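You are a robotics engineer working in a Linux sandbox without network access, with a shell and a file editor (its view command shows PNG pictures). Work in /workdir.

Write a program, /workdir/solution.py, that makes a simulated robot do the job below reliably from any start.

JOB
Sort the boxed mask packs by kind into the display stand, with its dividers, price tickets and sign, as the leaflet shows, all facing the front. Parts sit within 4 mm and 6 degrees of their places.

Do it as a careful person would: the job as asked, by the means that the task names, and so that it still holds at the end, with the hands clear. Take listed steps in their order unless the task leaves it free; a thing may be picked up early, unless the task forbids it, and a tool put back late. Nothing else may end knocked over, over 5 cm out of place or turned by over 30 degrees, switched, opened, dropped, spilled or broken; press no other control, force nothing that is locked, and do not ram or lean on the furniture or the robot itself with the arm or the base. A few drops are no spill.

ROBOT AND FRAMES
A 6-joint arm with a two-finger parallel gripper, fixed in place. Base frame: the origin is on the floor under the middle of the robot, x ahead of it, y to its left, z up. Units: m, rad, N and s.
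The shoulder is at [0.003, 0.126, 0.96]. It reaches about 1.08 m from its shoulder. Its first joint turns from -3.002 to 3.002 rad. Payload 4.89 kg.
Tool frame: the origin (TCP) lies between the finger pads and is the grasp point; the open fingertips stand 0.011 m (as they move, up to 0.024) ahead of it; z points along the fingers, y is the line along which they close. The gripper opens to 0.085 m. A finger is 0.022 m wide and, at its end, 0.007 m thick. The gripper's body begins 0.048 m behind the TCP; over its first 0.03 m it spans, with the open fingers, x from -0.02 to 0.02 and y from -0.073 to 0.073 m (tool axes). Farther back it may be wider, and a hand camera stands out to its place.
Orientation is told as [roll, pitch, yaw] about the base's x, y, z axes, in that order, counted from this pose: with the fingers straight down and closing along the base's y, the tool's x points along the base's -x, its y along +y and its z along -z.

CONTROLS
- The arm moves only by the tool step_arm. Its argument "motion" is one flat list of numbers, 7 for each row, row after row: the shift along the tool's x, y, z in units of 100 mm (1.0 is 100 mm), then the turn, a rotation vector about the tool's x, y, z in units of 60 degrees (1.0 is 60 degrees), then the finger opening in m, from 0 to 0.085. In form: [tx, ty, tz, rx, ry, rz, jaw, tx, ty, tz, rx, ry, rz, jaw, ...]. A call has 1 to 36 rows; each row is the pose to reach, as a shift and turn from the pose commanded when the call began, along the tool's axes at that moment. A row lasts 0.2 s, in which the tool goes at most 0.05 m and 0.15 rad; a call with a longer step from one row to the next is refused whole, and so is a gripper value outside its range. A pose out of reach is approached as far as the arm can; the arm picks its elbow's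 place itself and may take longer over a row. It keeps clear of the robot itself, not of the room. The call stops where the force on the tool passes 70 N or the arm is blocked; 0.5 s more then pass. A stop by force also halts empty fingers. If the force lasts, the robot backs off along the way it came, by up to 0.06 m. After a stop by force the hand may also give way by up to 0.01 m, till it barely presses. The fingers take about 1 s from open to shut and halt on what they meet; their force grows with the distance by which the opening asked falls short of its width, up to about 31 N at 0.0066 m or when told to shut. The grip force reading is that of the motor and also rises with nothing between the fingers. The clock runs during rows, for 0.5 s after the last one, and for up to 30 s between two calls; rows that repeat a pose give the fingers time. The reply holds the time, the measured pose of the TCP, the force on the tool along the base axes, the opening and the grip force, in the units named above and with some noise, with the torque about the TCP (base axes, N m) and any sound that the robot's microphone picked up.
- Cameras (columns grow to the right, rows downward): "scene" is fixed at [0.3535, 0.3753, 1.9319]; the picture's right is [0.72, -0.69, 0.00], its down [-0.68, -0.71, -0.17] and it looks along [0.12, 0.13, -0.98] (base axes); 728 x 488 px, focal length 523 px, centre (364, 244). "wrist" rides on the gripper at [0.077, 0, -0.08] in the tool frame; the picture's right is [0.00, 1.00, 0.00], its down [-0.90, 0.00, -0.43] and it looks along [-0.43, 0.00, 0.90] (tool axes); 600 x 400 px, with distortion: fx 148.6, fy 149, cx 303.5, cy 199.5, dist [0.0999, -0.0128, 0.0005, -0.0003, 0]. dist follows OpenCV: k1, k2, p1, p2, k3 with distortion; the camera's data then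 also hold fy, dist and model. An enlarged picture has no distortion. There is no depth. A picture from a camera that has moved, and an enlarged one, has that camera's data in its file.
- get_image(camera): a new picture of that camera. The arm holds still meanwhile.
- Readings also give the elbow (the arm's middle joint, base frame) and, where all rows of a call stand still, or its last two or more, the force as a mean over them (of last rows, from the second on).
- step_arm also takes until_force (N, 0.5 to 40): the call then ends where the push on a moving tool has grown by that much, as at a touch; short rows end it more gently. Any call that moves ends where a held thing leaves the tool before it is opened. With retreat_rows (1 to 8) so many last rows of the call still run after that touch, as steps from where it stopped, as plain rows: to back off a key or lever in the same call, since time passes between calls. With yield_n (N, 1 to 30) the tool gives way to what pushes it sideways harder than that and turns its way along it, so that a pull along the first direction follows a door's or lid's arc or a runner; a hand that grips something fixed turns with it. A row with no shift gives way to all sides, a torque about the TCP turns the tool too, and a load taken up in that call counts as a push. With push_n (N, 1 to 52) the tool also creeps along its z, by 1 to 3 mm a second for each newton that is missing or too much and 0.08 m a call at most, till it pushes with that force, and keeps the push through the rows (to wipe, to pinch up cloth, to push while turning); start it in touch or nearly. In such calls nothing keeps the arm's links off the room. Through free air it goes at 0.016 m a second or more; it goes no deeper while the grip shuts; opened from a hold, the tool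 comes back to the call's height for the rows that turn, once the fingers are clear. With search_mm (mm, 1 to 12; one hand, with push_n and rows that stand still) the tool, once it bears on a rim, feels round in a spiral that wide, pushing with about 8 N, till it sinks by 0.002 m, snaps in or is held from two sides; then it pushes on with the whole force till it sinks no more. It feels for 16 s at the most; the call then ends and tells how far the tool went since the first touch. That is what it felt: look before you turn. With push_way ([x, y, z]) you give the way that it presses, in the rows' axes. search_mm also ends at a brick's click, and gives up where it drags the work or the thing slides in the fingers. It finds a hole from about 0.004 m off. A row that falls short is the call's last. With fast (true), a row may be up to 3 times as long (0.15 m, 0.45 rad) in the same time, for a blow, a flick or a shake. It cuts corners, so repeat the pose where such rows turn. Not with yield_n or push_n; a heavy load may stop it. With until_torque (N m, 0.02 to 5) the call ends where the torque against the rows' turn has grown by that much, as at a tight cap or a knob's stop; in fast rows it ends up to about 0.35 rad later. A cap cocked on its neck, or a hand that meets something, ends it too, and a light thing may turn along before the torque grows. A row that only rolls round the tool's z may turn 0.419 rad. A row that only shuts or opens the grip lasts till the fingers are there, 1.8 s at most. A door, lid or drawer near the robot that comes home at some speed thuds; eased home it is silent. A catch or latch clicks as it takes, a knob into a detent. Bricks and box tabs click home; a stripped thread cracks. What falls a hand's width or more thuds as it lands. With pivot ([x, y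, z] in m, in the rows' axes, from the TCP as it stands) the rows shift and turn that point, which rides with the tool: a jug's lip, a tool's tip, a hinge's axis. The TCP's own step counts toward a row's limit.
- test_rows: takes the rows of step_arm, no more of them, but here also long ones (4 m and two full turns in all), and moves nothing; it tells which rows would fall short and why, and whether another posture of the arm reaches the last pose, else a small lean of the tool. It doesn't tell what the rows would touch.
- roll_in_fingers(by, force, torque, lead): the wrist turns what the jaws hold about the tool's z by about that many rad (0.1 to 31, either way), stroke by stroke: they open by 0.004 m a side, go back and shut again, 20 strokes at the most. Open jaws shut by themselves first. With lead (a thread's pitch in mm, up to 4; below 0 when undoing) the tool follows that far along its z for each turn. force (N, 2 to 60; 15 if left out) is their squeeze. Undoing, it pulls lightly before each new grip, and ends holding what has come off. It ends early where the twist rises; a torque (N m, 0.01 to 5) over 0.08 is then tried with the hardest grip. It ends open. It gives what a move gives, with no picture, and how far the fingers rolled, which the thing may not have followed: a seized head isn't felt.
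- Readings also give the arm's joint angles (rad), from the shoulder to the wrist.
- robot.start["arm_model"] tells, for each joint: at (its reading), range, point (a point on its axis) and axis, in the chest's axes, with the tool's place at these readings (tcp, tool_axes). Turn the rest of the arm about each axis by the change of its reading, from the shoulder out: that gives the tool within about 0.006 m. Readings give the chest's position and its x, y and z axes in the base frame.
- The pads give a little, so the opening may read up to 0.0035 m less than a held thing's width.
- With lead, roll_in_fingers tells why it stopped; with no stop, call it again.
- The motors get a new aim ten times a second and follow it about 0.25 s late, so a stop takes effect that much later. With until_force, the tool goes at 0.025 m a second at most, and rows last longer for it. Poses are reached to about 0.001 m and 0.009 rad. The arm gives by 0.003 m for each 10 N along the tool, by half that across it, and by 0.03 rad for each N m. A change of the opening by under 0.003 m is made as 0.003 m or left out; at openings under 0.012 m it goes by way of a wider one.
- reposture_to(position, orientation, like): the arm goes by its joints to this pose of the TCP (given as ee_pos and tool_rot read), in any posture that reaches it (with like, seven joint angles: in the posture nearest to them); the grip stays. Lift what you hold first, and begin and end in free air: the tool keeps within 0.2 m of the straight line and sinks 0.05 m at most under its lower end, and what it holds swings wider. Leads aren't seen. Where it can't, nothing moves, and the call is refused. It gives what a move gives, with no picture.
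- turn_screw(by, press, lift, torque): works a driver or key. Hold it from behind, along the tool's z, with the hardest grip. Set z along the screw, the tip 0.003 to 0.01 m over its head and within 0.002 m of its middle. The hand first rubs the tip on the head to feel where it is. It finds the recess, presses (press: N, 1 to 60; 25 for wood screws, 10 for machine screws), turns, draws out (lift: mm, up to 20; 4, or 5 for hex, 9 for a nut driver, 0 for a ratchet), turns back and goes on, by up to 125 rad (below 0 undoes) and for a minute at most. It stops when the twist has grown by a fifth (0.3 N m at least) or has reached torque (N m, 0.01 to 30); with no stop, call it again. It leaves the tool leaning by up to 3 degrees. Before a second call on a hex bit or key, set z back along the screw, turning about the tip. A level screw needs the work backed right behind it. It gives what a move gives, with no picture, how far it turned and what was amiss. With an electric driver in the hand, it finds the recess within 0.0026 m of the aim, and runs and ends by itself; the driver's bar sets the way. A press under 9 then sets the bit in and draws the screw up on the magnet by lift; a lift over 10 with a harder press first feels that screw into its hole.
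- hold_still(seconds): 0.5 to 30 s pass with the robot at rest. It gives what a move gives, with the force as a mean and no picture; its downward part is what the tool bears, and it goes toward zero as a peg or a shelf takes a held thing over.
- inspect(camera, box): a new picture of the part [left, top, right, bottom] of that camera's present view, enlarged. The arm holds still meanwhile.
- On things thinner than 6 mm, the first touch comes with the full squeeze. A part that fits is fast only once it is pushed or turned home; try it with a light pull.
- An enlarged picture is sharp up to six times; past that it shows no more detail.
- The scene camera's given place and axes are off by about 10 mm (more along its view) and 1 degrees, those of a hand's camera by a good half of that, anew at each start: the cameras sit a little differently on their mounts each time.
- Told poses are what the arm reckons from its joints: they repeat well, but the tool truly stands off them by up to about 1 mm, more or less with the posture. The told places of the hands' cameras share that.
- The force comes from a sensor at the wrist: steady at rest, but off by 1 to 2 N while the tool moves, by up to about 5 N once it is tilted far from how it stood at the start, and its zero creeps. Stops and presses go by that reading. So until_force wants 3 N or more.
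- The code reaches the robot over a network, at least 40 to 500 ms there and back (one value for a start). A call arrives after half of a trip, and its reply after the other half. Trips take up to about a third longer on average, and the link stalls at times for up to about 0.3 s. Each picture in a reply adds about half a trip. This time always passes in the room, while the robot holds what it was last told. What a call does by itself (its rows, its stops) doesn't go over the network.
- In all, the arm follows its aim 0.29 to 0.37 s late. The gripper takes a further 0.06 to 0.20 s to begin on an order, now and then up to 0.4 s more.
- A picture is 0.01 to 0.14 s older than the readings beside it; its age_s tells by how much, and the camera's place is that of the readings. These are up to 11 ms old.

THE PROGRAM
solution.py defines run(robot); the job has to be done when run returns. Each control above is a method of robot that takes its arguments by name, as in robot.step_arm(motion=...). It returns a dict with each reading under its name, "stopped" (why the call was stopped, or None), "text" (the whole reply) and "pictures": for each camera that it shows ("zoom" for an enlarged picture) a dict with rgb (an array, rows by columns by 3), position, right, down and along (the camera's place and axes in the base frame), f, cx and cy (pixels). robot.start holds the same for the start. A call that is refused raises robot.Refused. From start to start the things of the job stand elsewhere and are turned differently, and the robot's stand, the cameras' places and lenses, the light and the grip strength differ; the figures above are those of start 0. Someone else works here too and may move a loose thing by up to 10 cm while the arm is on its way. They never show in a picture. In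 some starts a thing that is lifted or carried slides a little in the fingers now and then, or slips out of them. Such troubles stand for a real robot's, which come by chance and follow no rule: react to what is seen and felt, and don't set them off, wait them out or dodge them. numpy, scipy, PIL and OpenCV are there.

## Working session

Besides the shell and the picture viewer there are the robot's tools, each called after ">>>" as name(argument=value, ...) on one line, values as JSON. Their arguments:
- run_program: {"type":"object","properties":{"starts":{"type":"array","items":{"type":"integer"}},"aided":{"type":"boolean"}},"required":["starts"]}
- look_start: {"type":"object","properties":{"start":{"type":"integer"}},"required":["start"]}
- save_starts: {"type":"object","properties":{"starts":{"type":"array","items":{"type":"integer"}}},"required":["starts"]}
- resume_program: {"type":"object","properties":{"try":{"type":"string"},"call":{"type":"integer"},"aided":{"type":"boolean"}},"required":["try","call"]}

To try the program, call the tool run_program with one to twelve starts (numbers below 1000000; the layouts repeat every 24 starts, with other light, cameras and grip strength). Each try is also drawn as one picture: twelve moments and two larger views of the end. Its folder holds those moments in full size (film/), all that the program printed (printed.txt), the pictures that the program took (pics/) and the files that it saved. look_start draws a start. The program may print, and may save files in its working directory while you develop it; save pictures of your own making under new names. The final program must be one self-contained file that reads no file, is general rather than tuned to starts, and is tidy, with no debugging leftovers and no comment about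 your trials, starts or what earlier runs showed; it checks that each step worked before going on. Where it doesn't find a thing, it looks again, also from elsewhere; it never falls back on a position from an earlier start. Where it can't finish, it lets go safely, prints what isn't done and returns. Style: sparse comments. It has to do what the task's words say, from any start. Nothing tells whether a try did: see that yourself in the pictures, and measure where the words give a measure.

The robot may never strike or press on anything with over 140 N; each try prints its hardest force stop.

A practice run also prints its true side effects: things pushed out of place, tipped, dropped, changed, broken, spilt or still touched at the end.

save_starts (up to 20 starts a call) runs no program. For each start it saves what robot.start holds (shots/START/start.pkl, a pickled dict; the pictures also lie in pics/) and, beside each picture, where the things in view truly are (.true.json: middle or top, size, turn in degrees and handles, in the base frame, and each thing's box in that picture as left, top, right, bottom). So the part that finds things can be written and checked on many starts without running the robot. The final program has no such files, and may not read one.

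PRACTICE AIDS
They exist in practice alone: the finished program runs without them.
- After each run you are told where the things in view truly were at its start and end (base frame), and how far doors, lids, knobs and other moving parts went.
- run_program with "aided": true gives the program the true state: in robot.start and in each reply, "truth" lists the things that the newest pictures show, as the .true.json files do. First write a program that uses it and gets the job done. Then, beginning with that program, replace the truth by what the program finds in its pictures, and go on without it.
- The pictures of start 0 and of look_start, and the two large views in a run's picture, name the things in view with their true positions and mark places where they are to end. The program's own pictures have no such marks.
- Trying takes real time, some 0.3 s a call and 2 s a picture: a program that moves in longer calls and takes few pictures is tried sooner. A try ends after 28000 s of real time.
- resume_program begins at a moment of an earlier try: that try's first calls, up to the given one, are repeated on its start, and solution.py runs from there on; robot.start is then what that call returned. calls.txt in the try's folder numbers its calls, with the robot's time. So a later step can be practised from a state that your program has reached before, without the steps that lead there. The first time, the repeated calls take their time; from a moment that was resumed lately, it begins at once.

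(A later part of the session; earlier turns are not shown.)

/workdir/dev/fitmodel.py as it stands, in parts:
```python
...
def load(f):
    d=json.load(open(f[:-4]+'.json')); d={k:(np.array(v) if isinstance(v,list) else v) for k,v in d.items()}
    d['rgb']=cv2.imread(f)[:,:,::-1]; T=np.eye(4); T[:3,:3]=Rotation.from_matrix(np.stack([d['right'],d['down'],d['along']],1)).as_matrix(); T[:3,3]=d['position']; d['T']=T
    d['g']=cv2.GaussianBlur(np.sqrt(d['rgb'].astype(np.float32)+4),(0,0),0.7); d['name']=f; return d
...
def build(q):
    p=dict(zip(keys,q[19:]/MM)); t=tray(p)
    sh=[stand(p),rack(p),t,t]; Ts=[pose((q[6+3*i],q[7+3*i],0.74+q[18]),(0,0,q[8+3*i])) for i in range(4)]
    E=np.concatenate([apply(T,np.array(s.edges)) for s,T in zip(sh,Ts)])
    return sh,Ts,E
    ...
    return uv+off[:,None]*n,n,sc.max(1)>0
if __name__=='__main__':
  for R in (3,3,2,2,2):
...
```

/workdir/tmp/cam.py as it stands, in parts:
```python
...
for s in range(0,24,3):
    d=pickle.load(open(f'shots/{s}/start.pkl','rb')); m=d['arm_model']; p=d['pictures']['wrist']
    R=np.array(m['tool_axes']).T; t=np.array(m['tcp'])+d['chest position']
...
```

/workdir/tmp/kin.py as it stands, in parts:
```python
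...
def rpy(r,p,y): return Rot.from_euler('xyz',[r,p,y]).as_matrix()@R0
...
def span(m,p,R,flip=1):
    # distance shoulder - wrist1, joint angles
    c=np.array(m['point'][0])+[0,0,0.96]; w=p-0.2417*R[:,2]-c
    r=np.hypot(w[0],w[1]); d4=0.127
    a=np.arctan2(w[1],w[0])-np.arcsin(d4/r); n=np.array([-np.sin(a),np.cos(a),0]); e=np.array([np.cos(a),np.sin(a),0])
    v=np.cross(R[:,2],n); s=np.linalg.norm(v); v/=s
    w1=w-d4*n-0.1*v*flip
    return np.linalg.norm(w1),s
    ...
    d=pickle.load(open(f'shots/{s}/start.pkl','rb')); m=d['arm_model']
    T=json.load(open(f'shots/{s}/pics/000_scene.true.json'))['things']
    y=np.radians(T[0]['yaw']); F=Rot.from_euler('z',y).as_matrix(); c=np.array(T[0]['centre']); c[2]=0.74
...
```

```bash
cd /workdir; head -5 runs/008_start0/printed.txt | cut -c1-900; python3 -c "
import sys; sys.path.insert(0,'tmp')
from kin import *
m=pickle.load(open('shots/0/start.pkl','rb'))['arm_model']
for p,e in (([0.6239, 0.6257, 1.0507],.374),([0.6301, 0.631, 1.0496],.265),([0.6332, 0.634, 1.05],.175),([0.6354, 0.6364, 1.0499],.065)):
    print(span(m,np.array(p),rpy(0.002,0.002,-0.8)),e,np.sqrt(.425**2+.392**2+2*.425*.392*np.cos(e)))
"
```

```text
[0.4017, 0.3032, 1.0563] [0.431, -0.11, 0.0, 1.897, 1.791, 1.574, 0.429] [ 76.6  -0.8 -79.4] [-0.6  0.4 -0.4] err [0. 0. 0.] [-0.6  0.4 -0.4] 0.0
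[0.4503, 0.4003, 1.0501] [0.557, 0.145, 0.0, 1.655, 1.796, 1.573, -1.744] [ 78.    0.6 -79.1] [ 0.1 -0.8  0.7] err [0.3 0.3 0.1] [-1.9  1.2  0.7] 4.6
[0.2494, 0.6998, 1.0494] [0.956, 0.436, 0.0, 1.375, 1.911, 1.079, 1.782] [ 75.7  -0.1 -80.3] [-1.5  2.8 -0.7] err [-0.6 -0.2 -0.6] [-0.   5.8  0.2] 10.5
[0.5992, 0.6007, 1.0501] [0.672, 0.799, 0.0, 0.679, 1.482, 1.569, 1.471] [ 75.9  -0.4 -79.2] [ 0.1 -0.1 -0.1] err [-0.8  0.7  0.1] [-2.9  1.9 -1.1] 14.4
{'stopped': None, 'text': 'would fall short: row 19, 20, 21, 22, 23, 24, 25, 26, 27, 28, 29, 30 (row 19: joint 3 at its end (1 is at the shoulder); short by 0.005 m and 0.0 rad; no clear posture reaches the last pose from here; it does with the tool turned by [0.524, 0.0, 0.0] rad about the base axes)', 'would fall short': 'row 19, 20, 21, 22, 23, 24, 25, 26, 27, 28, 29, 30 (row 19: joint 3 at its end (1 is at the shoulder); short by 0.005 m and 0.0 rad; no clear posture reaches the last pose from here; it does with the tool turned by [0.524, 0.0, 0.0] rad about the base axes)', 'pictures': {}}
(np.float64(0.8040055892542612), np.float64(0.9999976597683166)) 0.374 0.8027801857202116
(np.float64(0.8110134938954924), np.float64(0.9999976606090799)) 0.265 0.809850493173684
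(np.float64(0.8151517250349625), np.float64(0.9999976622877791)) 0.175 0.8138795259515526
(np.float64(0.8181198503827394), np.float64(0.9999976644436471)) 0.065 0.8165692639276092
```

```bash
cd /workdir; df -h . | tail -1
cat > dev/p1_geo.py <<'E'
"""Fills the mask display stand in the order of its leaflet."""
import functools
import itertools

import cv2
import numpy as np
from scipy.ndimage import gaussian_filter1d
from scipy.optimize import least_squares
from scipy.spatial.transform import Rotation

MM = 0.001
DEG = np.pi / 180
TABLE = 0.74
KINDS = ("cloth", "kids", "pale", "pink")
LANE = 102.1
POCKETS = ((-35, 8), (3, 30), (41, 52))

inv = np.linalg.inv
norm = np.linalg.norm


# Geometry

def pose(shift=(0, 0, 0), turn=(0, 0, 0)):
    T = np.eye(4)
    T[:3, :3] = Rotation.from_rotvec(turn).as_matrix()
    T[:3, 3] = shift
    return T


def spot(x=0, y=0, z=0, yaw=0):
    """A pose from millimetres and a turn about z."""
    return pose(np.array([x, y, z]) * MM, (0, 0, yaw))


def twist(T):
    return np.r_[T[:3, 3], Rotation.from_matrix(T[:3, :3]).as_rotvec()]


def apply(T, points):
    return np.asarray(points) @ T[:3, :3].T + T[:3, 3]


def raised(T, height):
    return pose((0, 0, height)) @ T


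def yaw_of(T):
    return np.arctan2(-T[0, 1], T[1, 1])


def rect(x0, x1, y0, y1, z):
    return [(x0, y0, z), (x1, y0, z), (x1, y1, z), (x0, y1, z)]


class Shape:
    """Convex solids and the edges that show on them; given in mm, kept in m."""

    def __init__(self):
        self.solids, self.faces, self.edges = [], [], []

    def outline(self, ring):
        ring = np.array(ring) * MM
        self.edges += list(zip(ring, np.roll(ring, -1, 0)))
        return self

    def loft(self, *rings):
        for ring in rings:
            self.outline(ring)
        rings = np.array(rings, float) * MM
        faces = [rings[0], rings[-1]]
        for a, b in zip(rings, rings[1:]):
            faces += [np.array([a[i - 1], a[i], b[i], b[i - 1]]) for i in range(len(a))]
            self.edges += list(zip(a, b))
        planes = []
        for face in faces:
            n = np.cross(face, np.roll(face, -1, 0)).sum(0)
            n *= np.sign(n @ (face.mean(0) - rings.mean((0, 1)))) / norm(n)
            planes.append([*n, -n @ face.mean(0)])
        self.solids.append(np.array(planes))
        self.faces += faces
        return self

    def box(self, x0, x1, y0, y1, z0, z1):
        return self.loft(rect(x0, x1, y0, y1, z0), rect(x0, x1, y0, y1, z1))

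    def along_x(self, x0, x1, profile):
        return self.loft(*[[(x, y, z) for y, z in profile] for x in (x0, x1)])

    def along_y(self, y0, y1, profile):
        return self.loft(*[[(x, y, z) for x, z in profile] for y in (y0, y1)])

    @functools.cached_property
    def corners(self):
        return np.unique(np.concatenate(self.faces), axis=0)

    @functools.cached_property
    def edge_points(self):
        """Points every few mm along the edges, with the edges' directions."""
        points, directions = [], []
        for a, b in self.edges:
            count = max(1, int(norm(b - a) / (4 * MM)))
            points += [a + (b - a) * (i + 0.5) / count for i in range(count)]
            directions += [(b - a) / norm(b - a)] * count
        return np.array(points), np.array(directions)

    @functools.cached_property
    def face_points(self):
        rng, points = np.random.default_rng(0), []
        for face in self.faces:
            for b, c in zip(face[1:], face[2:]):
                count = rng.poisson(norm(np.cross(b - face[0], c - face[0])) / (12 * MM) ** 2)
                points.append(rng.dirichlet((1, 1, 1), count) @ [face[0], b, c])
        return np.concatenate(points)

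    def hides(self, eye, points):
        out = np.zeros(len(points), bool)
        for planes in self.solids:
            a = planes[:, :3] @ eye + planes[:, 3] + 0.3 * MM
            b = points @ planes[:, :3].T + planes[:, 3] + 0.3 * MM
            t = a / np.where(a == b, 1e-12, a - b)
            enter = np.where(a > 0, np.where(b < 0, t, 2.0), 0.0).max(1)
            leave = np.where((a <= 0) & (b > 0), t, 1.0).min(1)
            out |= enter < leave
        return out

    def gap(self, points):
        """Least distance of the points from the solids, below zero inside."""
        return min((points @ s[:, :3].T + s[:, 3]).max(1).min(initial=1.0) for s in self.solids)


def stand_shape():
    s = Shape().box(-206.5, 206.5, -90.7, 90.7, 0, 8)
    for side in (-1, 1):
        s.along_x(side * 202.8, side * 206.5, [(-54, 8), (60, 8), (60, 100), (-54, 52)])
    s.along_x(-202.8, 202.8, [(-54, 8), (-45.5, 8), (-45.5, 39), (-47.4, 42), (-54, 42)])
    s.along_x(-202.8, 202.8, [(60, 8), (51.5, 8), (51.5, 83), (53.4, 86), (60, 86)])
    for lane in range(4):
        x0 = max((lane - 2) * LANE + 2.1, -202.8)
        x1 = min((lane - 1) * LANE - 2.1, 202.8)
        for y, floor in POCKETS[:2]:
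            s.loft(rect(x0, x1, y + 10.5, y + 27.5, floor), rect(x0, x1, y + 10.5, y + 27.5, floor + 45),
                   rect(x0 + 2, x1 - 2, y + 12.4, y + 25.6, floor + 48.2))
            s.box(x0, x1, y + 27.5, y + 48.5, 8, floor + 22)
        x = (lane - 1.5) * LANE
        s.outline(rect(x - 30.2, x + 30.2, -84.1, -77.9, 21))
    s.box(-200.3, 200.3, -89, -73, 8, 21)
    return s.box(-24, 24, 74, 90, 8, 190).outline(rect(-16.3, 16.3, 77.3, 86.7, 190))


def rack_shape():
    s = Shape().box(-180.6, 180.6, -50.4, 50.4, 0, 2)
    s.box(-175, 175, -46.8, -29.2, 2, 16.8).box(-175, 175, -8.8, 8.8, 2, 24.8)
    for x in (-135, -45, 45, 135):
        s.outline(rect(x - 30.7, x + 30.7, -41.4, -34.6, 16.8))
    for x in (-120, 0, 120):
        s.outline(rect(x - 50.2, x + 50.2, -3.5, 3.5, 24.8))
    return s.box(-40, 40, 29.3, 46.7, 2, 33.3)


def tray_shape():
    s = Shape().box(-55, 55, -130, 130, 0, 42)
    for y in np.arange(-2.5, 3) * 43:
        s.outline(rect(-51, 51, y - 12.2, y + 12.2, 42))
    return s


@functools.lru_cache(None)
def finger_shape(opening_mm):
    s, half = Shape(), opening_mm / 2
    tip = fingertip(opening_mm * MM) / MM
    for side in (-1, 1):
        def ring(width, inner, outer, z):
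            return rect(-width, width, side * inner, side * outer, z)
        s.loft(ring(11, half, half + 7, tip), ring(11, half, half + 13, tip - 37))
        s.loft(ring(14, half + 1, half + 13, tip - 37), ring(14, half + 1, half + 30, tip - 49))
        s.loft(ring(20, half + 2, half + 30, tip - 49), ring(20, 5, 70, -62))
    return s.box(-20, 20, -73, 73, -78, -62).box(-20, 20, -42, 42, -62, -48)


def fingertip(opening):
    """How far the fingertips stand ahead of the TCP."""
    return np.sqrt(0.0575 ** 2 - (opening / 2 - 0.0055) ** 2) - 0.033


STAND, RACK, TRAY = stand_shape(), rack_shape(), tray_shape()
PACK = Shape().box(-46.8, 46.8, -8.8, 8.8, 0, 135)
DIVIDER = Shape().along_y(-1.5, 1.5, [(-47.4, 0), (47.4, 0), (47.4, 108.3), (40, 113), (-47.4, 70)])
TICKET = Shape().box(-27.8, 27.8, -1.4, 1.4, 0, 43.8)
SIGN = Shape().box(-100, 100, -1.9, 1.9, 25.8, 84.8).box(-13, 13, -1.9, 1.9, 0, 25.8)
PALM = Shape().box(-38, 38, -70, 70, -95, -78).box(-42, 42, -45, 45, -190, -95)
PALM.box(38, 102, -22, 22, -118, -68)


class Thing:
    """A shape whose pose is kept relative to whatever carries it. Its front is its -y side."""

    def __init__(self, name, shape, paint, parent=None, local=np.eye(4)):
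        self.name, self.shape, self.paint = name, shape, paint
        self.parent, self.local = parent, local

    @property
    def T(self):
        return self.local if self.parent is None else self.parent.T @ self.local

    @T.setter
    def T(self, T):
        self.local = T if self.parent is None else inv(self.parent.T) @ T

    @property
    def corners(self):
        return apply(self.T, self.shape.corners)

    def move_to(self, parent):
        T = self.T
        self.parent = parent
        self.T = T
E
cat > dev/p2_see.py <<'E'


# Seeing

# Log colour against the table's: brightness, red over green, blue over green.
PAINTS = {
    "table": (0, 0, 0), "stand": (-0.85, -0.12, 0.2), "rack": (-0.3, -0.03, 0.03),
    "wood": (-0.6, 0.35, -0.45), "divider": (-0.4, 0.1, -0.9), "sign": (-0.5, -0.55, 0.5),
    "cloth": (-0.9, 0.02, 0.05), "kids": (-0.25, -0.8, -0.22), "pale": (0.2, 0, 0.04),
    "pink": (0, 0.62, 0.42), "any": None,
}


def log_colour(rgb):
    r, g, b = np.moveaxis(np.log(np.asarray(rgb, np.float32) + 8), -1, 0)
    return np.stack([(r + g + b) / 3, r - g, b - g], -1)


def camera_pose(picture):
    axes = np.stack([picture["right"], picture["down"], picture["along"]], 1)
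    return pose(picture["position"], Rotation.from_matrix(axes).as_rotvec())


class View:
    """An undistorted picture, with the things that may hide something in it."""

    def __init__(self, picture, things, mount=np.eye(4)):
        self.rgb, self.things = picture["rgb"], things
        self.f, self.centre = picture["f"], np.array([picture["cx"], picture["cy"]]) - 0.5
        self.size = np.array(self.rgb.shape[1::-1])
        self.told = camera_pose(picture)
        self.T = self.told @ mount
        self.smooth = cv2.GaussianBlur(np.sqrt(self.rgb.astype(np.float32) + 4), (0, 0), 0.7)

    def project(self, points, T=np.eye(4)):
        p = apply(inv(self.T) @ T, points)
        return self.f * p[..., :2] / np.maximum(p[..., 2:], 1e-3) + self.centre

    def unhidden(self, points, things=None):
        free = np.ones(len(points), bool)
        for thing in self.things if things is None else things:
            back = inv(thing.T)
            free[free] = ~thing.shape.hides(apply(back, self.T[:3, 3]), apply(back, points[free]))
        return free

    def shows(self, points, things=None):
        uv = self.project(points)
        seen = ((uv > 5) & (uv < self.size - 6)).all(1)
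        seen[seen] = self.unhidden(points[seen], things)
        return seen

    def sample(self, image, uv):
        flat = uv.reshape(len(uv), -1, 2).astype(np.float32)
        values = cv2.remap(image, flat, None, cv2.INTER_LINEAR, borderMode=cv2.BORDER_REPLICATE)
        return values.reshape(uv.shape[:-1] + image.shape[2:])

    def colours_near(self, centre, radius):
        """The picture's log colours, less that of the table round a place."""
        colours = log_colour(cv2.GaussianBlur(self.rgb, (0, 0), 1))
        steps = np.linspace(-radius, radius, 40)
        points = np.array([(centre[0] + x, centre[1] + y, TABLE) for x in steps for y in steps])
        near = self.sample(colours, self.project(points[self.shows(points, [])]))
        low, high = np.percentile(near[:, 0], (45, 85))
        return colours - np.median(near[(near[:, 0] >= low) & (near[:, 0] <= high)], 0)

    def edge_peaks(self, uv, normals, reach):
        """Offsets along the normals, and the strength of the edge that lies at each."""
        offsets = np.arange(-np.ceil(reach) - 1, np.ceil(reach) + 1.1, 0.5)
        across = offsets[:, None, None] * normals[:, None, None]
        along = np.arange(-3, 4, 1.5)[:, None] * (normals[:, ::-1] * (1, -1))[:, None, None]
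        strip = self.sample(self.smooth, uv[:, None, None] + across + along).mean(2)
        slope = norm(strip[:, 2:] - strip[:, :-2], axis=2)
        a, b, c = slope[:, :-2], slope[:, 1:-1], slope[:, 2:]
        peak = (b >= a) & (b > c) & (b > 0.2)
        exact = offsets[2:-2] + np.where(peak, 0.25 * (a - c) / np.minimum(a - 2 * b + c, -1e-6), 0)
        return exact, np.where(peak, b / (b + 0.5), 0)

    def nearest_edges(self, uv, normals, reach):
        offsets, strength = self.edge_peaks(uv, normals, reach)
        merit = strength * np.exp(-2 * (offsets / reach) ** 2)
        rows, best = np.arange(len(uv)), merit.argmax(1)
        return offsets[rows, best], strength[rows, best]


def paint_costs(colours):
    """For each paint, how unlike it each pixel is, from 0 to 1."""
    costs = {}
    for name, paint in PAINTS.items():
        if paint is None:
            costs[name] = np.min([costs[kind] for kind in KINDS], 0)
            continue
        spread = 0.08 + 0.3 * norm(paint[1:])
        off = (((colours - paint) / (0.35, spread, spread)) ** 2).sum(-1)
        costs[name] = off / (off + 2)
    return np.array(list(costs.values()), np.float32)


def paint_points(view, group, count):
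    """Points that show on a group of things and on the table beside it, with their paints."""
    rng, holder = np.random.default_rng(0), group[0]
    low, high = holder.shape.corners.min(0), holder.shape.corners.max(0)
    rim = np.c_[rng.uniform(low[:2] - 0.02, high[:2] + 0.02, (1500, 2)), np.zeros(1500)]
    rim = rim[((rim < low - 0.004) | (rim > high + 0.004))[:, :2].any(1)]
    by_paint = {"table": [apply(holder.T, rim)]}
    for thing in group:
        points = apply(thing.T, thing.shape.face_points)
        by_paint.setdefault(thing.paint, []).append(points[points[:, 2] > TABLE + MM])
    for paint, parts in by_paint.items():
        points = np.concatenate(parts)
        by_paint[paint] = points[view.unhidden(points, group)]
    total = sum(np.sqrt(len(points)) for points in by_paint.values())
    chosen = [(p, list(PAINTS).index(paint)) for paint, points in by_paint.items()
              for p in rng.permutation(points)[:int(count * np.sqrt(len(points)) / total)]]
    return apply(inv(holder.T), [p for p, _ in chosen]), np.array([k for _, k in chosen])


def sweep_colours(view, group, radius, swing, avoid=()):
    """Shifts and turns a holder to where the picture's colours suit it best; gives the misfit."""
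    holder = group[0]
    costs = paint_costs(view.colours_near(holder.T[:3, 3], min(radius + 0.2, 0.45)))
    costs = np.pad(costs, ((0, 0), (1, 1), (1, 1)), constant_values=0.7)
    others = [thing for thing in view.things if thing.paint is None]
    for thing in others:
        for face in thing.shape.faces:
            outline = np.clip(view.project(face, thing.T) + 1, -5000, 5000).astype(np.int32)
            for layer in costs:
                cv2.fillConvexPoly(layer, outline, 0.55)
    for step, turn, count in ((0.012, 6 * DEG, 150), (0.004, 2 * DEG, 500), (0.0015, 0.7 * DEG, 800)):
        points, paints = paint_points(view, group, count)
        steps = np.arange(-round(radius / step), round(radius / step) + 1) * step
        places = holder.T[:3, 3] + [(x, y, 0) for x in steps for y in steps]
        for other in avoid:
            places = places[norm(places - other, axis=1) > 0.14]
        found = []
        for yaw in yaw_of(holder.T) + np.arange(-round(swing / turn), round(swing / turn) + 1) * turn:
            uv = view.project(places[:, None] + apply(spot(yaw=yaw), points))
            u, v = np.moveaxis(np.clip(uv + 1.5, 0, view.size + 1).astype(int), -1, 0)
            misfit = costs[paints, v, u].mean(1)
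            found.append((misfit.min(), yaw, *places[misfit.argmin()]))
        misfit, yaw, *place = min(found)
        holder.T = pose(place, (0, 0, yaw))
        radius, swing = 2 * step, 1.5 * turn
    return misfit


def edge_probes(view, group, frame):
    """The group's edge points that show, in the given frame, and their normals in the picture."""
    points = np.concatenate([apply(t.T, t.shape.edge_points[0]) for t in group])
    directions = np.concatenate([t.shape.edge_points[1] @ t.T[:3, :3].T for t in group])
    seen = view.shows(points)
    points, directions = points[seen], directions[seen]
    run = view.project(points + MM * directions) - view.project(points)
    length = norm(run, axis=1)
    keep = length > 0.2 * np.median(length) if len(length) else []
    return apply(inv(frame), points[keep]), (run[:, ::-1] * (1, -1) / length[:, None])[keep]


def edge_rates(view, frame, points, normals):
    """Pixels across each edge for a unit of each of the frame's six motions."""
    uv = view.project(points, frame)
    moved = [view.project(points, frame @ pose(d[:3], d[3:])) for d in 1e-5 * np.eye(6)]
    return uv, np.stack([((m - uv) * normals).sum(1) * 1e5 for m in moved], 1)


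def best_step(view, uv, normals, rates, sweep):
    """The motion on a grid that lays the most probes on edges."""
    share = (rates ** 2 / (rates ** 2).sum(0).clip(1e-9))[:, sweep > 0].sum(1)
    rows = np.random.default_rng(0).choice(len(uv), 300, p=share / share.sum())
    uv, normals, rates = uv[rows], normals[rows], rates[rows]
    counts = np.ceil(sweep * np.percentile(np.abs(rates), 90, axis=0) / 1.5)
    coarse = max(1, (np.prod(2 * counts + 1) / 1e5) ** (1 / (sweep > 0).sum()))
    counts = np.ceil(counts / coarse).astype(int)
    grid = np.array(list(itertools.product(*[np.arange(-n, n + 1) * s / max(n, 1) for n, s in zip(counts, sweep)])))
    reach = min(np.ceil((np.abs(rates) @ sweep).max()) + 2, 120)
    response = gaussian_filter1d(view.edge_peaks(uv, normals, reach)[1], 2.2 * coarse, axis=1)
    middle, rows = response.shape[1] // 2, np.arange(len(uv))
    score = np.concatenate([
        response[rows, np.clip(2 * part @ rates.T + middle + 0.5, 0, 2 * middle).astype(int)].sum(1)
        for part in np.array_split(grid, len(grid) // 5000 + 1)])
    return grid[(score * (1 - 0.02 * ((grid / sweep.clip(1e-9)) ** 2).sum(1))).argmax()]


def align(view, group, sweep, slack, pivot=(0, 0, 0)):
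    """Moves group[0] so that the group's edges lie on the picture's; gives the share that do.

    sweep (how far to search) and slack (how far to trust the old pose) are in mm and degrees,
    along and about the thing's own axes at the pivot.
    """
    units = np.repeat((MM, DEG), 3)
    sweep, slack = sweep * units, slack * units
    thing, start = group[0], group[0].T @ pose(pivot)
    points, normals = edge_probes(view, group, start)
    if len(points) < 12:
        return 0.0
    uv, rates = edge_rates(view, start, points, normals)
    step = best_step(view, uv, normals, rates, sweep)
    thing.T = start @ pose(step[:3], step[3:]) @ inv(pose(pivot))
    points, normals = edge_probes(view, group, thing.T @ pose(pivot))
    if len(points) < 12:
        return 0.0
    free = slack > 0
    for reach in (4, 3, 2.5, 2, 2):
        uv, rates = edge_rates(view, start @ pose(step[:3], step[3:]), points, normals)
        offsets, strength = view.nearest_edges(uv, normals, reach)
        weighted = rates[:, free].T * strength / (1 + (3 * offsets / reach) ** 2)
        prior = slack[free] ** -2
        step[free] += np.linalg.solve(weighted @ rates[:, free] + np.diag(prior),
                                      weighted @ offsets - prior * step[free])
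    thing.T = start @ pose(step[:3], step[3:]) @ inv(pose(pivot))
    weights = rates[:, sweep > 0] ** 2
    return float((((strength > 0) & (np.abs(offsets) < 1.5)) @ weights / weights.sum(0).clip(1e-9)).min())
E
cat > dev/t_scene.py <<'E'
import sys,time,pickle,json
exec(open('dev/p1_geo.py').read()+open('dev/p2_see.py').read())
def world():
    st=Thing('stand',STAND,'stand'); rk=Thing('rack',RACK,'rack'); tr=[Thing('tray',TRAY,'wood') for _ in range(2)]
    th=[st,rk]+tr
    th+=[Thing('divider',DIVIDER,'divider',rk,spot(x,0,7)) for x in (-120,0,120)]+[Thing('ticket',TICKET,'any',rk,spot(x,-38,7)) for x in (-135,-45,45,135)]+[Thing('sign',SIGN,'sign',rk,spot(0,38,9))]
    th+=[Thing('pack',PACK,'any',t,spot(0,y*43,4)) for t in tr for y in np.arange(-2.5,3)]
    return th
def overlay(view,things):
    im=(255*(view.rgb[:,:,::-1]/255.)**.7).astype(np.uint8).copy()
    P,N=edge_probes(view,things,np.eye(4))
    for u in view.project(P): cv2.circle(im,tuple((u*16).astype(int)),6,(0,255,0),-1,cv2.LINE_AA,4)
    return im
if __name__=='__main__':
  out={}; stats={}
  for s in range(24):
    d=pickle.load(open(f'shots/{s}/start.pkl','rb')); th=world(); v=View(d['pictures']['scene'],th); t0=time.time()
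    T=json.load(open(f'shots/{s}/pics/000_scene.true.json'))['things']
    aim=v.T[:3,3]+v.T[:3,2]*(TABLE-v.T[2,3])/v.T[2,2]; o=f'{s} '; av=[]
    for h in th[:4]:
        h.T=pose(aim,(0,0,np.arctan2(aim[1],aim[0])-np.pi/2))
        m=sweep_colours(v,[h]+[t for t in th if t.parent is h],0.6,42*DEG,av); av.append(h.T[:3,3]); o+=f'{m:.2f} '
    tr=sorted(th[2:4],key=lambda t:t.T[0,3]); 
    tt=[(T[0]['centre'],T[0]['yaw']),(T[2]['centre'],T[2]['yaw']+90),((np.array(T[9]['centre'])+T[14]['centre'])/2,T[9]['yaw']),(np.array(T[15]['centre'])+0.1075*np.array([-np.sin(T[15]['yaw']*DEG),np.cos(T[15]['yaw']*DEG),0]),T[15]['yaw'])]
    for h,(c,y) in zip(th[:2]+tr,tt): o+=f"| {np.round((h.T[:2,3]-c[:2])*1000)} {yaw_of(h.T)/DEG-y:.0f} "
    out[s]=tt
    print(o,f'{time.time()-t0:.1f}s')
    col=v.colours_near(th[0].T[:3,3],0.45)
    for h in th[:4]:
        g=[h]+[t for t in th if t.parent is h]
        for i,t in enumerate(g[1:]):
            if h is tr[0]: t.paint=['kids','cloth','pale','cloth','kids','cloth'][i]
            if h is tr[1]: t.paint=['pink','pale','kids','pink','pale','pink'][i]
        P,K=paint_points(v,g,1500); c=v.sample(col,v.project(P,h.T))
        for k in set(K): stats.setdefault(list(PAINTS)[k],[]).append(c[K==k])
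  pickle.dump(out,open('dev/layouts.pkl','wb'))
  for k,c in stats.items(): c=np.concatenate(c); print(k,np.round(np.percentile(c,[20,50,80],axis=0),2).tolist() if 0 else [np.round(x,2).tolist() for x in np.percentile(c.astype(float),[50,20,80],axis=0)])
E
python3 dev/t_scene.py
```

```text
/dev/vda        252G  1.5G   80G   2% /
0 0.26 0.29 0.30 0.31 | [24. 11.] 1 | [22.  9.] 1 | [ 411. -986.] 38 | [  24. -188.] -40  5.9s
1 0.24 0.31 0.30 0.33 | [-13.   6.] -0 | [-13.   4.] 1 | [-140.  126.] 7 | [241. -24.] 0  5.6s
2 0.28 0.33 0.31 0.33 | [ 19. -10.] 1 | [16. -6.] -1 | [-167.   40.] 32 | [-526.  -15.] 58  5.6s
3 0.27 0.31 0.29 0.31 | [  7. -14.] -0 | [  7. -13.] -1 | [ 409. -777.] -46 | [  23. -208.] -29  5.5s
4 0.32 0.39 0.30 0.34 | [-1. 12.] -0 | [-341.  514.] 52 | [ 536. -738.] 31 | [ 116. -160.] -21  5.7s
5 0.29 0.31 0.30 0.30 | [-17.   0.] -1 | [-13.  -7.] 1 | [ 369. -696.] 3 | [  56. -157.] -4  5.8s
6 0.26 0.37 0.30 0.29 | [-13.  14.] -0 | [ 39. -44.] 0 | [ 487. -749.] 47 | [  44. -169.] -0  5.6s
7 0.28 0.33 0.30 0.32 | [  8. -15.] 1 | [  9. -15.] 1 | [-161.   52.] 2 | [ 125. -178.] 1  5.7s
8 0.28 0.32 0.29 0.32 | [-1. -4.] -0 | [-3. -5.] 0 | [-161.   62.] -1 | [-519.  639.] -8  5.6s
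9 0.26 0.34 0.31 0.31 | [ 13. -16.] -1 | [ 14. -16.] -0 | [-212.  -71.] 19 | [-575.  476.] -8  5.6s
10 0.28 0.35 0.25 0.27 | [-13.  17.] -1 | [-12.  13.] -0 | [ 498. -624.] -38 | [ 167. -114.] -34  5.6s
11 0.29 0.29 0.29 0.31 | [-21. -18.] -3 | [-15. -19.] 0 | [ 540. -605.] -1 | [ 215. -114.] -34  5.5s
12 0.31 0.32 0.32 0.34 | [33. -6.] -0 | [ 27. -11.] 1 | [-134.   72.] -0 | [ 106. -181.] -20  5.5s
13 0.31 0.38 0.31 0.32 | [-6. 16.] -0 | [-389.  543.] 51 | [-154.  109.] 0 | [ 110. -128.] -6  5.3s
14 0.25 0.33 0.27 0.32 | [ 2. 23.] -1 | [ 2. 18.] 0 | [ 302. -464.] 25 | [  57. -165.] -8  5.4s
15 0.25 0.32 0.27 0.30 | [ 0. 20.] -1 | [ 1. 19.] 1 | [ 237. -763.] 40 | [  58. -181.] -9  5.5s
16 0.44 0.41 0.30 0.32 | [642. 175.] 17 | [ 529. -460.] -6 | [-152.   82.] 3 | [  83. -185.] -14  5.4s
17 0.27 0.31 0.30 0.31 | [ 6. 34.] -0 | [ 3. 34.] -0 | [ 312. -661.] 17 | [  30. -154.] -25  5.4s
18 0.25 0.30 0.30 0.32 | [ 12. -28.] 1 | [ 13. -33.] -0 | [-189.  -25.] 39 | [  42. -230.] -31  5.7s
19 0.27 0.29 0.28 0.29 | [40.  1.] -1 | [31.  5.] -0 | [ 501. -626.] -14 | [ 187. -109.] -17  5.6s
20 0.34 0.32 0.31 0.34 | [15. 17.] 1 | [24. 30.] -0 | [ 616. -612.] 3 | [246. -41.] -25  5.5s
21 0.30 0.33 0.26 0.33 | [ 2. 19.] 2 | [ 3. 16.] 1 | [-133. -447.] -0 | [  50. -176.] -46  5.4s
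22 0.28 0.33 0.31 0.33 | [-1. 11.] -1 | [-1. 10.] -0 | [-149.  103.] 1 | [  74. -156.] 6  5.3s
23 0.28 0.33 0.29 0.30 | [17. 19.] -0 | [22. 12.] 0 | [ 388. -643.] -33 | [  95. -177.] -20  5.4s
table [[0.05, -0.0, 0.0], [-0.03, -0.01, -0.01], [0.12, 0.01, 0.01]]
stand [[-0.84, -0.09, 0.17], [-1.24, -0.15, 0.12], [-0.55, -0.05, 0.24]]
rack [[-0.34, -0.02, 0.03], [-0.5, -0.03, 0.0], [-0.13, -0.01, 0.04]]
divider [[-0.32, 0.05, -0.45], [-0.47, 0.02, -0.56], [-0.13, 0.07, -0.23]]
sign [[-0.42, -0.12, 0.21], [-0.56, -0.18, 0.1], [-0.22, -0.06, 0.29]]
any [[-0.27, -0.01, 0.02], [-0.5, -0.09, -0.02], [-0.04, 0.14, 0.1]]
wood [[0.08, -0.0, 0.0], [0.03, -0.01, -0.0], [0.14, 0.0, 0.01]]
kids [[0.09, -0.01, 0.01], [0.03, -0.01, -0.0], [0.15, 0.0, 0.01]]
pale [[0.08, -0.0, 0.01], [0.02, -0.01, -0.0], [0.14, 0.0, 0.01]]
pink [[0.07, -0.0, 0.0], [0.01, -0.01, -0.0], [0.13, 0.0, 0.01]]
cloth [[0.08, -0.01, 0.01], [0.01, -0.01, -0.0], [0.16, 0.0, 0.01]]
```

```bash
cd /workdir; ls; ls dev tmp runs; cat dev/p1_geo.py
```

```text
dev
pics
runs
shots
solution.py
start0
tmp
dev:
fitmodel.py
geo.py
layouts.pkl
p1_geo.py
p2_see.py
q.npy
t_scene.py

runs:
002_start1
004_start1
005_start1
006_start1
007_start1
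008_start0

tmp:
a.png
b.png
ba0.py
c.png
cam.py
kin.py
lib0.py
m0.png
m1.png
m2.png
m3.png
mont.py
ov
pick.py
sheet.py
tomo.py
tr.py
"""Fills the mask display stand in the order of its leaflet."""
import functools
import itertools

import cv2
import numpy as np
from scipy.ndimage import gaussian_filter1d
from scipy.optimize import least_squares
from scipy.spatial.transform import Rotation

MM = 0.001
DEG = np.pi / 180
TABLE = 0.74
KINDS = ("cloth", "kids", "pale", "pink")
LANE = 102.1
POCKETS = ((-35, 8), (3, 30), (41, 52))

inv = np.linalg.inv
norm = np.linalg.norm


# Geometry

def pose(shift=(0, 0, 0), turn=(0, 0, 0)):
    T = np.eye(4)
    T[:3, :3] = Rotation.from_rotvec(turn).as_matrix()
    T[:3, 3] = shift
    return T


def spot(x=0, y=0, z=0, yaw=0):
    """A pose from millimetres and a turn about z."""
    return pose(np.array([x, y, z]) * MM, (0, 0, yaw))


def twist(T):
    return np.r_[T[:3, 3], Rotation.from_matrix(T[:3, :3]).as_rotvec()]


def apply(T, points):
    return np.asarray(points) @ T[:3, :3].T + T[:3, 3]


def raised(T, height):
    return pose((0, 0, height)) @ T


def yaw_of(T):
    return np.arctan2(-T[0, 1], T[1, 1])


def rect(x0, x1, y0, y1, z):
    return [(x0, y0, z), (x1, y0, z), (x1, y1, z), (x0, y1, z)]


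class Shape:
    """Convex solids and the edges that show on them; given in mm, kept in m."""

    def __init__(self):
        self.solids, self.faces, self.edges = [], [], []

    def outline(self, ring):
        ring = np.array(ring) * MM
        self.edges += list(zip(ring, np.roll(ring, -1, 0)))
        return self

    def loft(self, *rings):
        for ring in rings:
            self.outline(ring)
        rings = np.array(rings, float) * MM
        faces = [rings[0], rings[-1]]
        for a, b in zip(rings, rings[1:]):
            faces += [np.array([a[i - 1], a[i], b[i], b[i - 1]]) for i in range(len(a))]
            self.edges += list(zip(a, b))
        planes = []
        for face in faces:
            n = np.cross(face, np.roll(face, -1, 0)).sum(0)
            n *= np.sign(n @ (face.mean(0) - rings.mean((0, 1)))) / norm(n)
            planes.append([*n, -n @ face.mean(0)])
        self.solids.append(np.array(planes))
        self.faces += faces
        return self

    def box(self, x0, x1, y0, y1, z0, z1):
        return self.loft(rect(x0, x1, y0, y1, z0), rect(x0, x1, y0, y1, z1))

    def along_x(self, x0, x1, profile):
        return self.loft(*[[(x, y, z) for y, z in profile] for x in (x0, x1)])

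    def along_y(self, y0, y1, profile):
        return self.loft(*[[(x, y, z) for x, z in profile] for y in (y0, y1)])

    def corners(self):
        return np.unique(np.concatenate(self.faces), axis=0)

    def edge_points(self):
        """Points every few mm along the edges, with the edges' directions."""
        points, directions = [], []
        for a, b in self.edges:
            count = max(1, int(norm(b - a) / (4 * MM)))
            points += [a + (b - a) * (i + 0.5) / count for i in range(count)]
            directions += [(b - a) / norm(b - a)] * count
        return np.array(points), np.array(directions)

    def face_points(self):
        rng, points = np.random.default_rng(0), []
        for face in self.faces:
            for b, c in zip(face[1:], face[2:]):
                count = rng.poisson(norm(np.cross(b - face[0], c - face[0])) / (12 * MM) ** 2)
                points.append(rng.dirichlet((1, 1, 1), count) @ [face[0], b, c])
        return np.concatenate(points)

    def hides(self, eye, points):
        out = np.zeros(len(points), bool)
        for planes in self.solids:
            a = planes[:, :3] @ eye + planes[:, 3] + 0.3 * MM
            b = points @ planes[:, :3].T + planes[:, 3] + 0.3 * MM
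            t = a / np.where(a == b, 1e-12, a - b)
            enter = np.where(a > 0, np.where(b < 0, t, 2.0), 0.0).max(1)
            leave = np.where((a <= 0) & (b > 0), t, 1.0).min(1)
            out |= enter < leave
        return out

    def gap(self, points):
        """Least distance of the points from the solids, below zero inside."""
        return min((points @ s[:, :3].T + s[:, 3]).max(1).min(initial=1.0) for s in self.solids)


def stand_shape():
    s = Shape().box(-206.5, 206.5, -90.7, 90.7, 0, 8)
    for side in (-1, 1):
        s.along_x(side * 202.8, side * 206.5, [(-54, 8), (60, 8), (60, 100), (-54, 52)])
    s.along_x(-202.8, 202.8, [(-54, 8), (-45.5, 8), (-45.5, 39), (-47.4, 42), (-54, 42)])
    s.along_x(-202.8, 202.8, [(60, 8), (51.5, 8), (51.5, 83), (53.4, 86), (60, 86)])
    for lane in range(4):
        x0 = max((lane - 2) * LANE + 2.1, -202.8)
        x1 = min((lane - 1) * LANE - 2.1, 202.8)
        for y, floor in POCKETS[:2]:
            s.loft(rect(x0, x1, y + 10.5, y + 27.5, floor), rect(x0, x1, y + 10.5, y + 27.5, floor + 45),
                   rect(x0 + 2, x1 - 2, y + 12.4, y + 25.6, floor + 48.2))
            s.box(x0, x1, y + 27.5, y + 48.5, 8, floor + 22)
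        x = (lane - 1.5) * LANE
        s.outline(rect(x - 30.2, x + 30.2, -84.1, -77.9, 21))
    s.box(-200.3, 200.3, -89, -73, 8, 21)
    return s.box(-24, 24, 74, 90, 8, 190).outline(rect(-16.3, 16.3, 77.3, 86.7, 190))


def rack_shape():
    s = Shape().box(-180.6, 180.6, -50.4, 50.4, 0, 2)
    s.box(-175, 175, -46.8, -29.2, 2, 16.8).box(-175, 175, -8.8, 8.8, 2, 24.8)
    for x in (-135, -45, 45, 135):
        s.outline(rect(x - 30.7, x + 30.7, -41.4, -34.6, 16.8))
    for x in (-120, 0, 120):
        s.outline(rect(x - 50.2, x + 50.2, -3.5, 3.5, 24.8))
    return s.box(-40, 40, 29.3, 46.7, 2, 33.3)


def tray_shape():
    s = Shape().box(-55, 55, -130, 130, 0, 42)
    for y in np.arange(-2.5, 3) * 43:
        s.outline(rect(-51, 51, y - 12.2, y + 12.2, 42))
    return s


@functools.lru_cache(None)
def finger_shape(opening_mm):
    s, half = Shape(), opening_mm / 2
    tip = fingertip(opening_mm * MM) / MM
    for side in (-1, 1):
        def ring(width, inner, outer, z):
            return rect(-width, width, side * inner, side * outer, z)
        s.loft(ring(11, half, half + 7, tip), ring(11, half, half + 13, tip - 37))
        s.loft(ring(14, half + 1, half + 13, tip - 37), ring(14, half + 1, half + 30, tip - 49))
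        s.loft(ring(20, half + 2, half + 30, tip - 49), ring(20, 5, 70, -62))
    return s.box(-20, 20, -73, 73, -78, -62).box(-20, 20, -42, 42, -62, -48)


def fingertip(opening):
    """How far the fingertips stand ahead of the TCP."""
    return np.sqrt(0.0575 ** 2 - (opening / 2 - 0.0055) ** 2) - 0.033


STAND, RACK, TRAY = stand_shape(), rack_shape(), tray_shape()
PACK = Shape().box(-46.8, 46.8, -8.8, 8.8, 0, 135)
DIVIDER = Shape().along_y(-1.5, 1.5, [(-47.4, 0), (47.4, 0), (47.4, 108.3), (40, 113), (-47.4, 70)])
TICKET = Shape().box(-27.8, 27.8, -1.4, 1.4, 0, 43.8)
SIGN = Shape().box(-100, 100, -1.9, 1.9, 25.8, 84.8).box(-13, 13, -1.9, 1.9, 0, 25.8)
PALM = Shape().box(-38, 38, -70, 70, -95, -78).box(-42, 42, -45, 45, -190, -95)
PALM.box(38, 102, -22, 22, -118, -68)


class Thing:
    """A shape whose pose is kept relative to whatever carries it. Its front is its -y side."""

    def __init__(self, name, shape, paint, parent=None, local=np.eye(4)):
        self.name, self.shape, self.paint = name, shape, paint
        self.parent, self.local = parent, local

    @property
    def T(self):
        return self.local if self.parent is None else self.parent.T @ self.local

    @T.setter
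    def T(self, T):
        self.local = T if self.parent is None else inv(self.parent.T) @ T

    @property
    def corners(self):
        return apply(self.T, self.shape.corners)

    def move_to(self, parent):
        T = self.T
        self.parent = parent
        self.T = T
```

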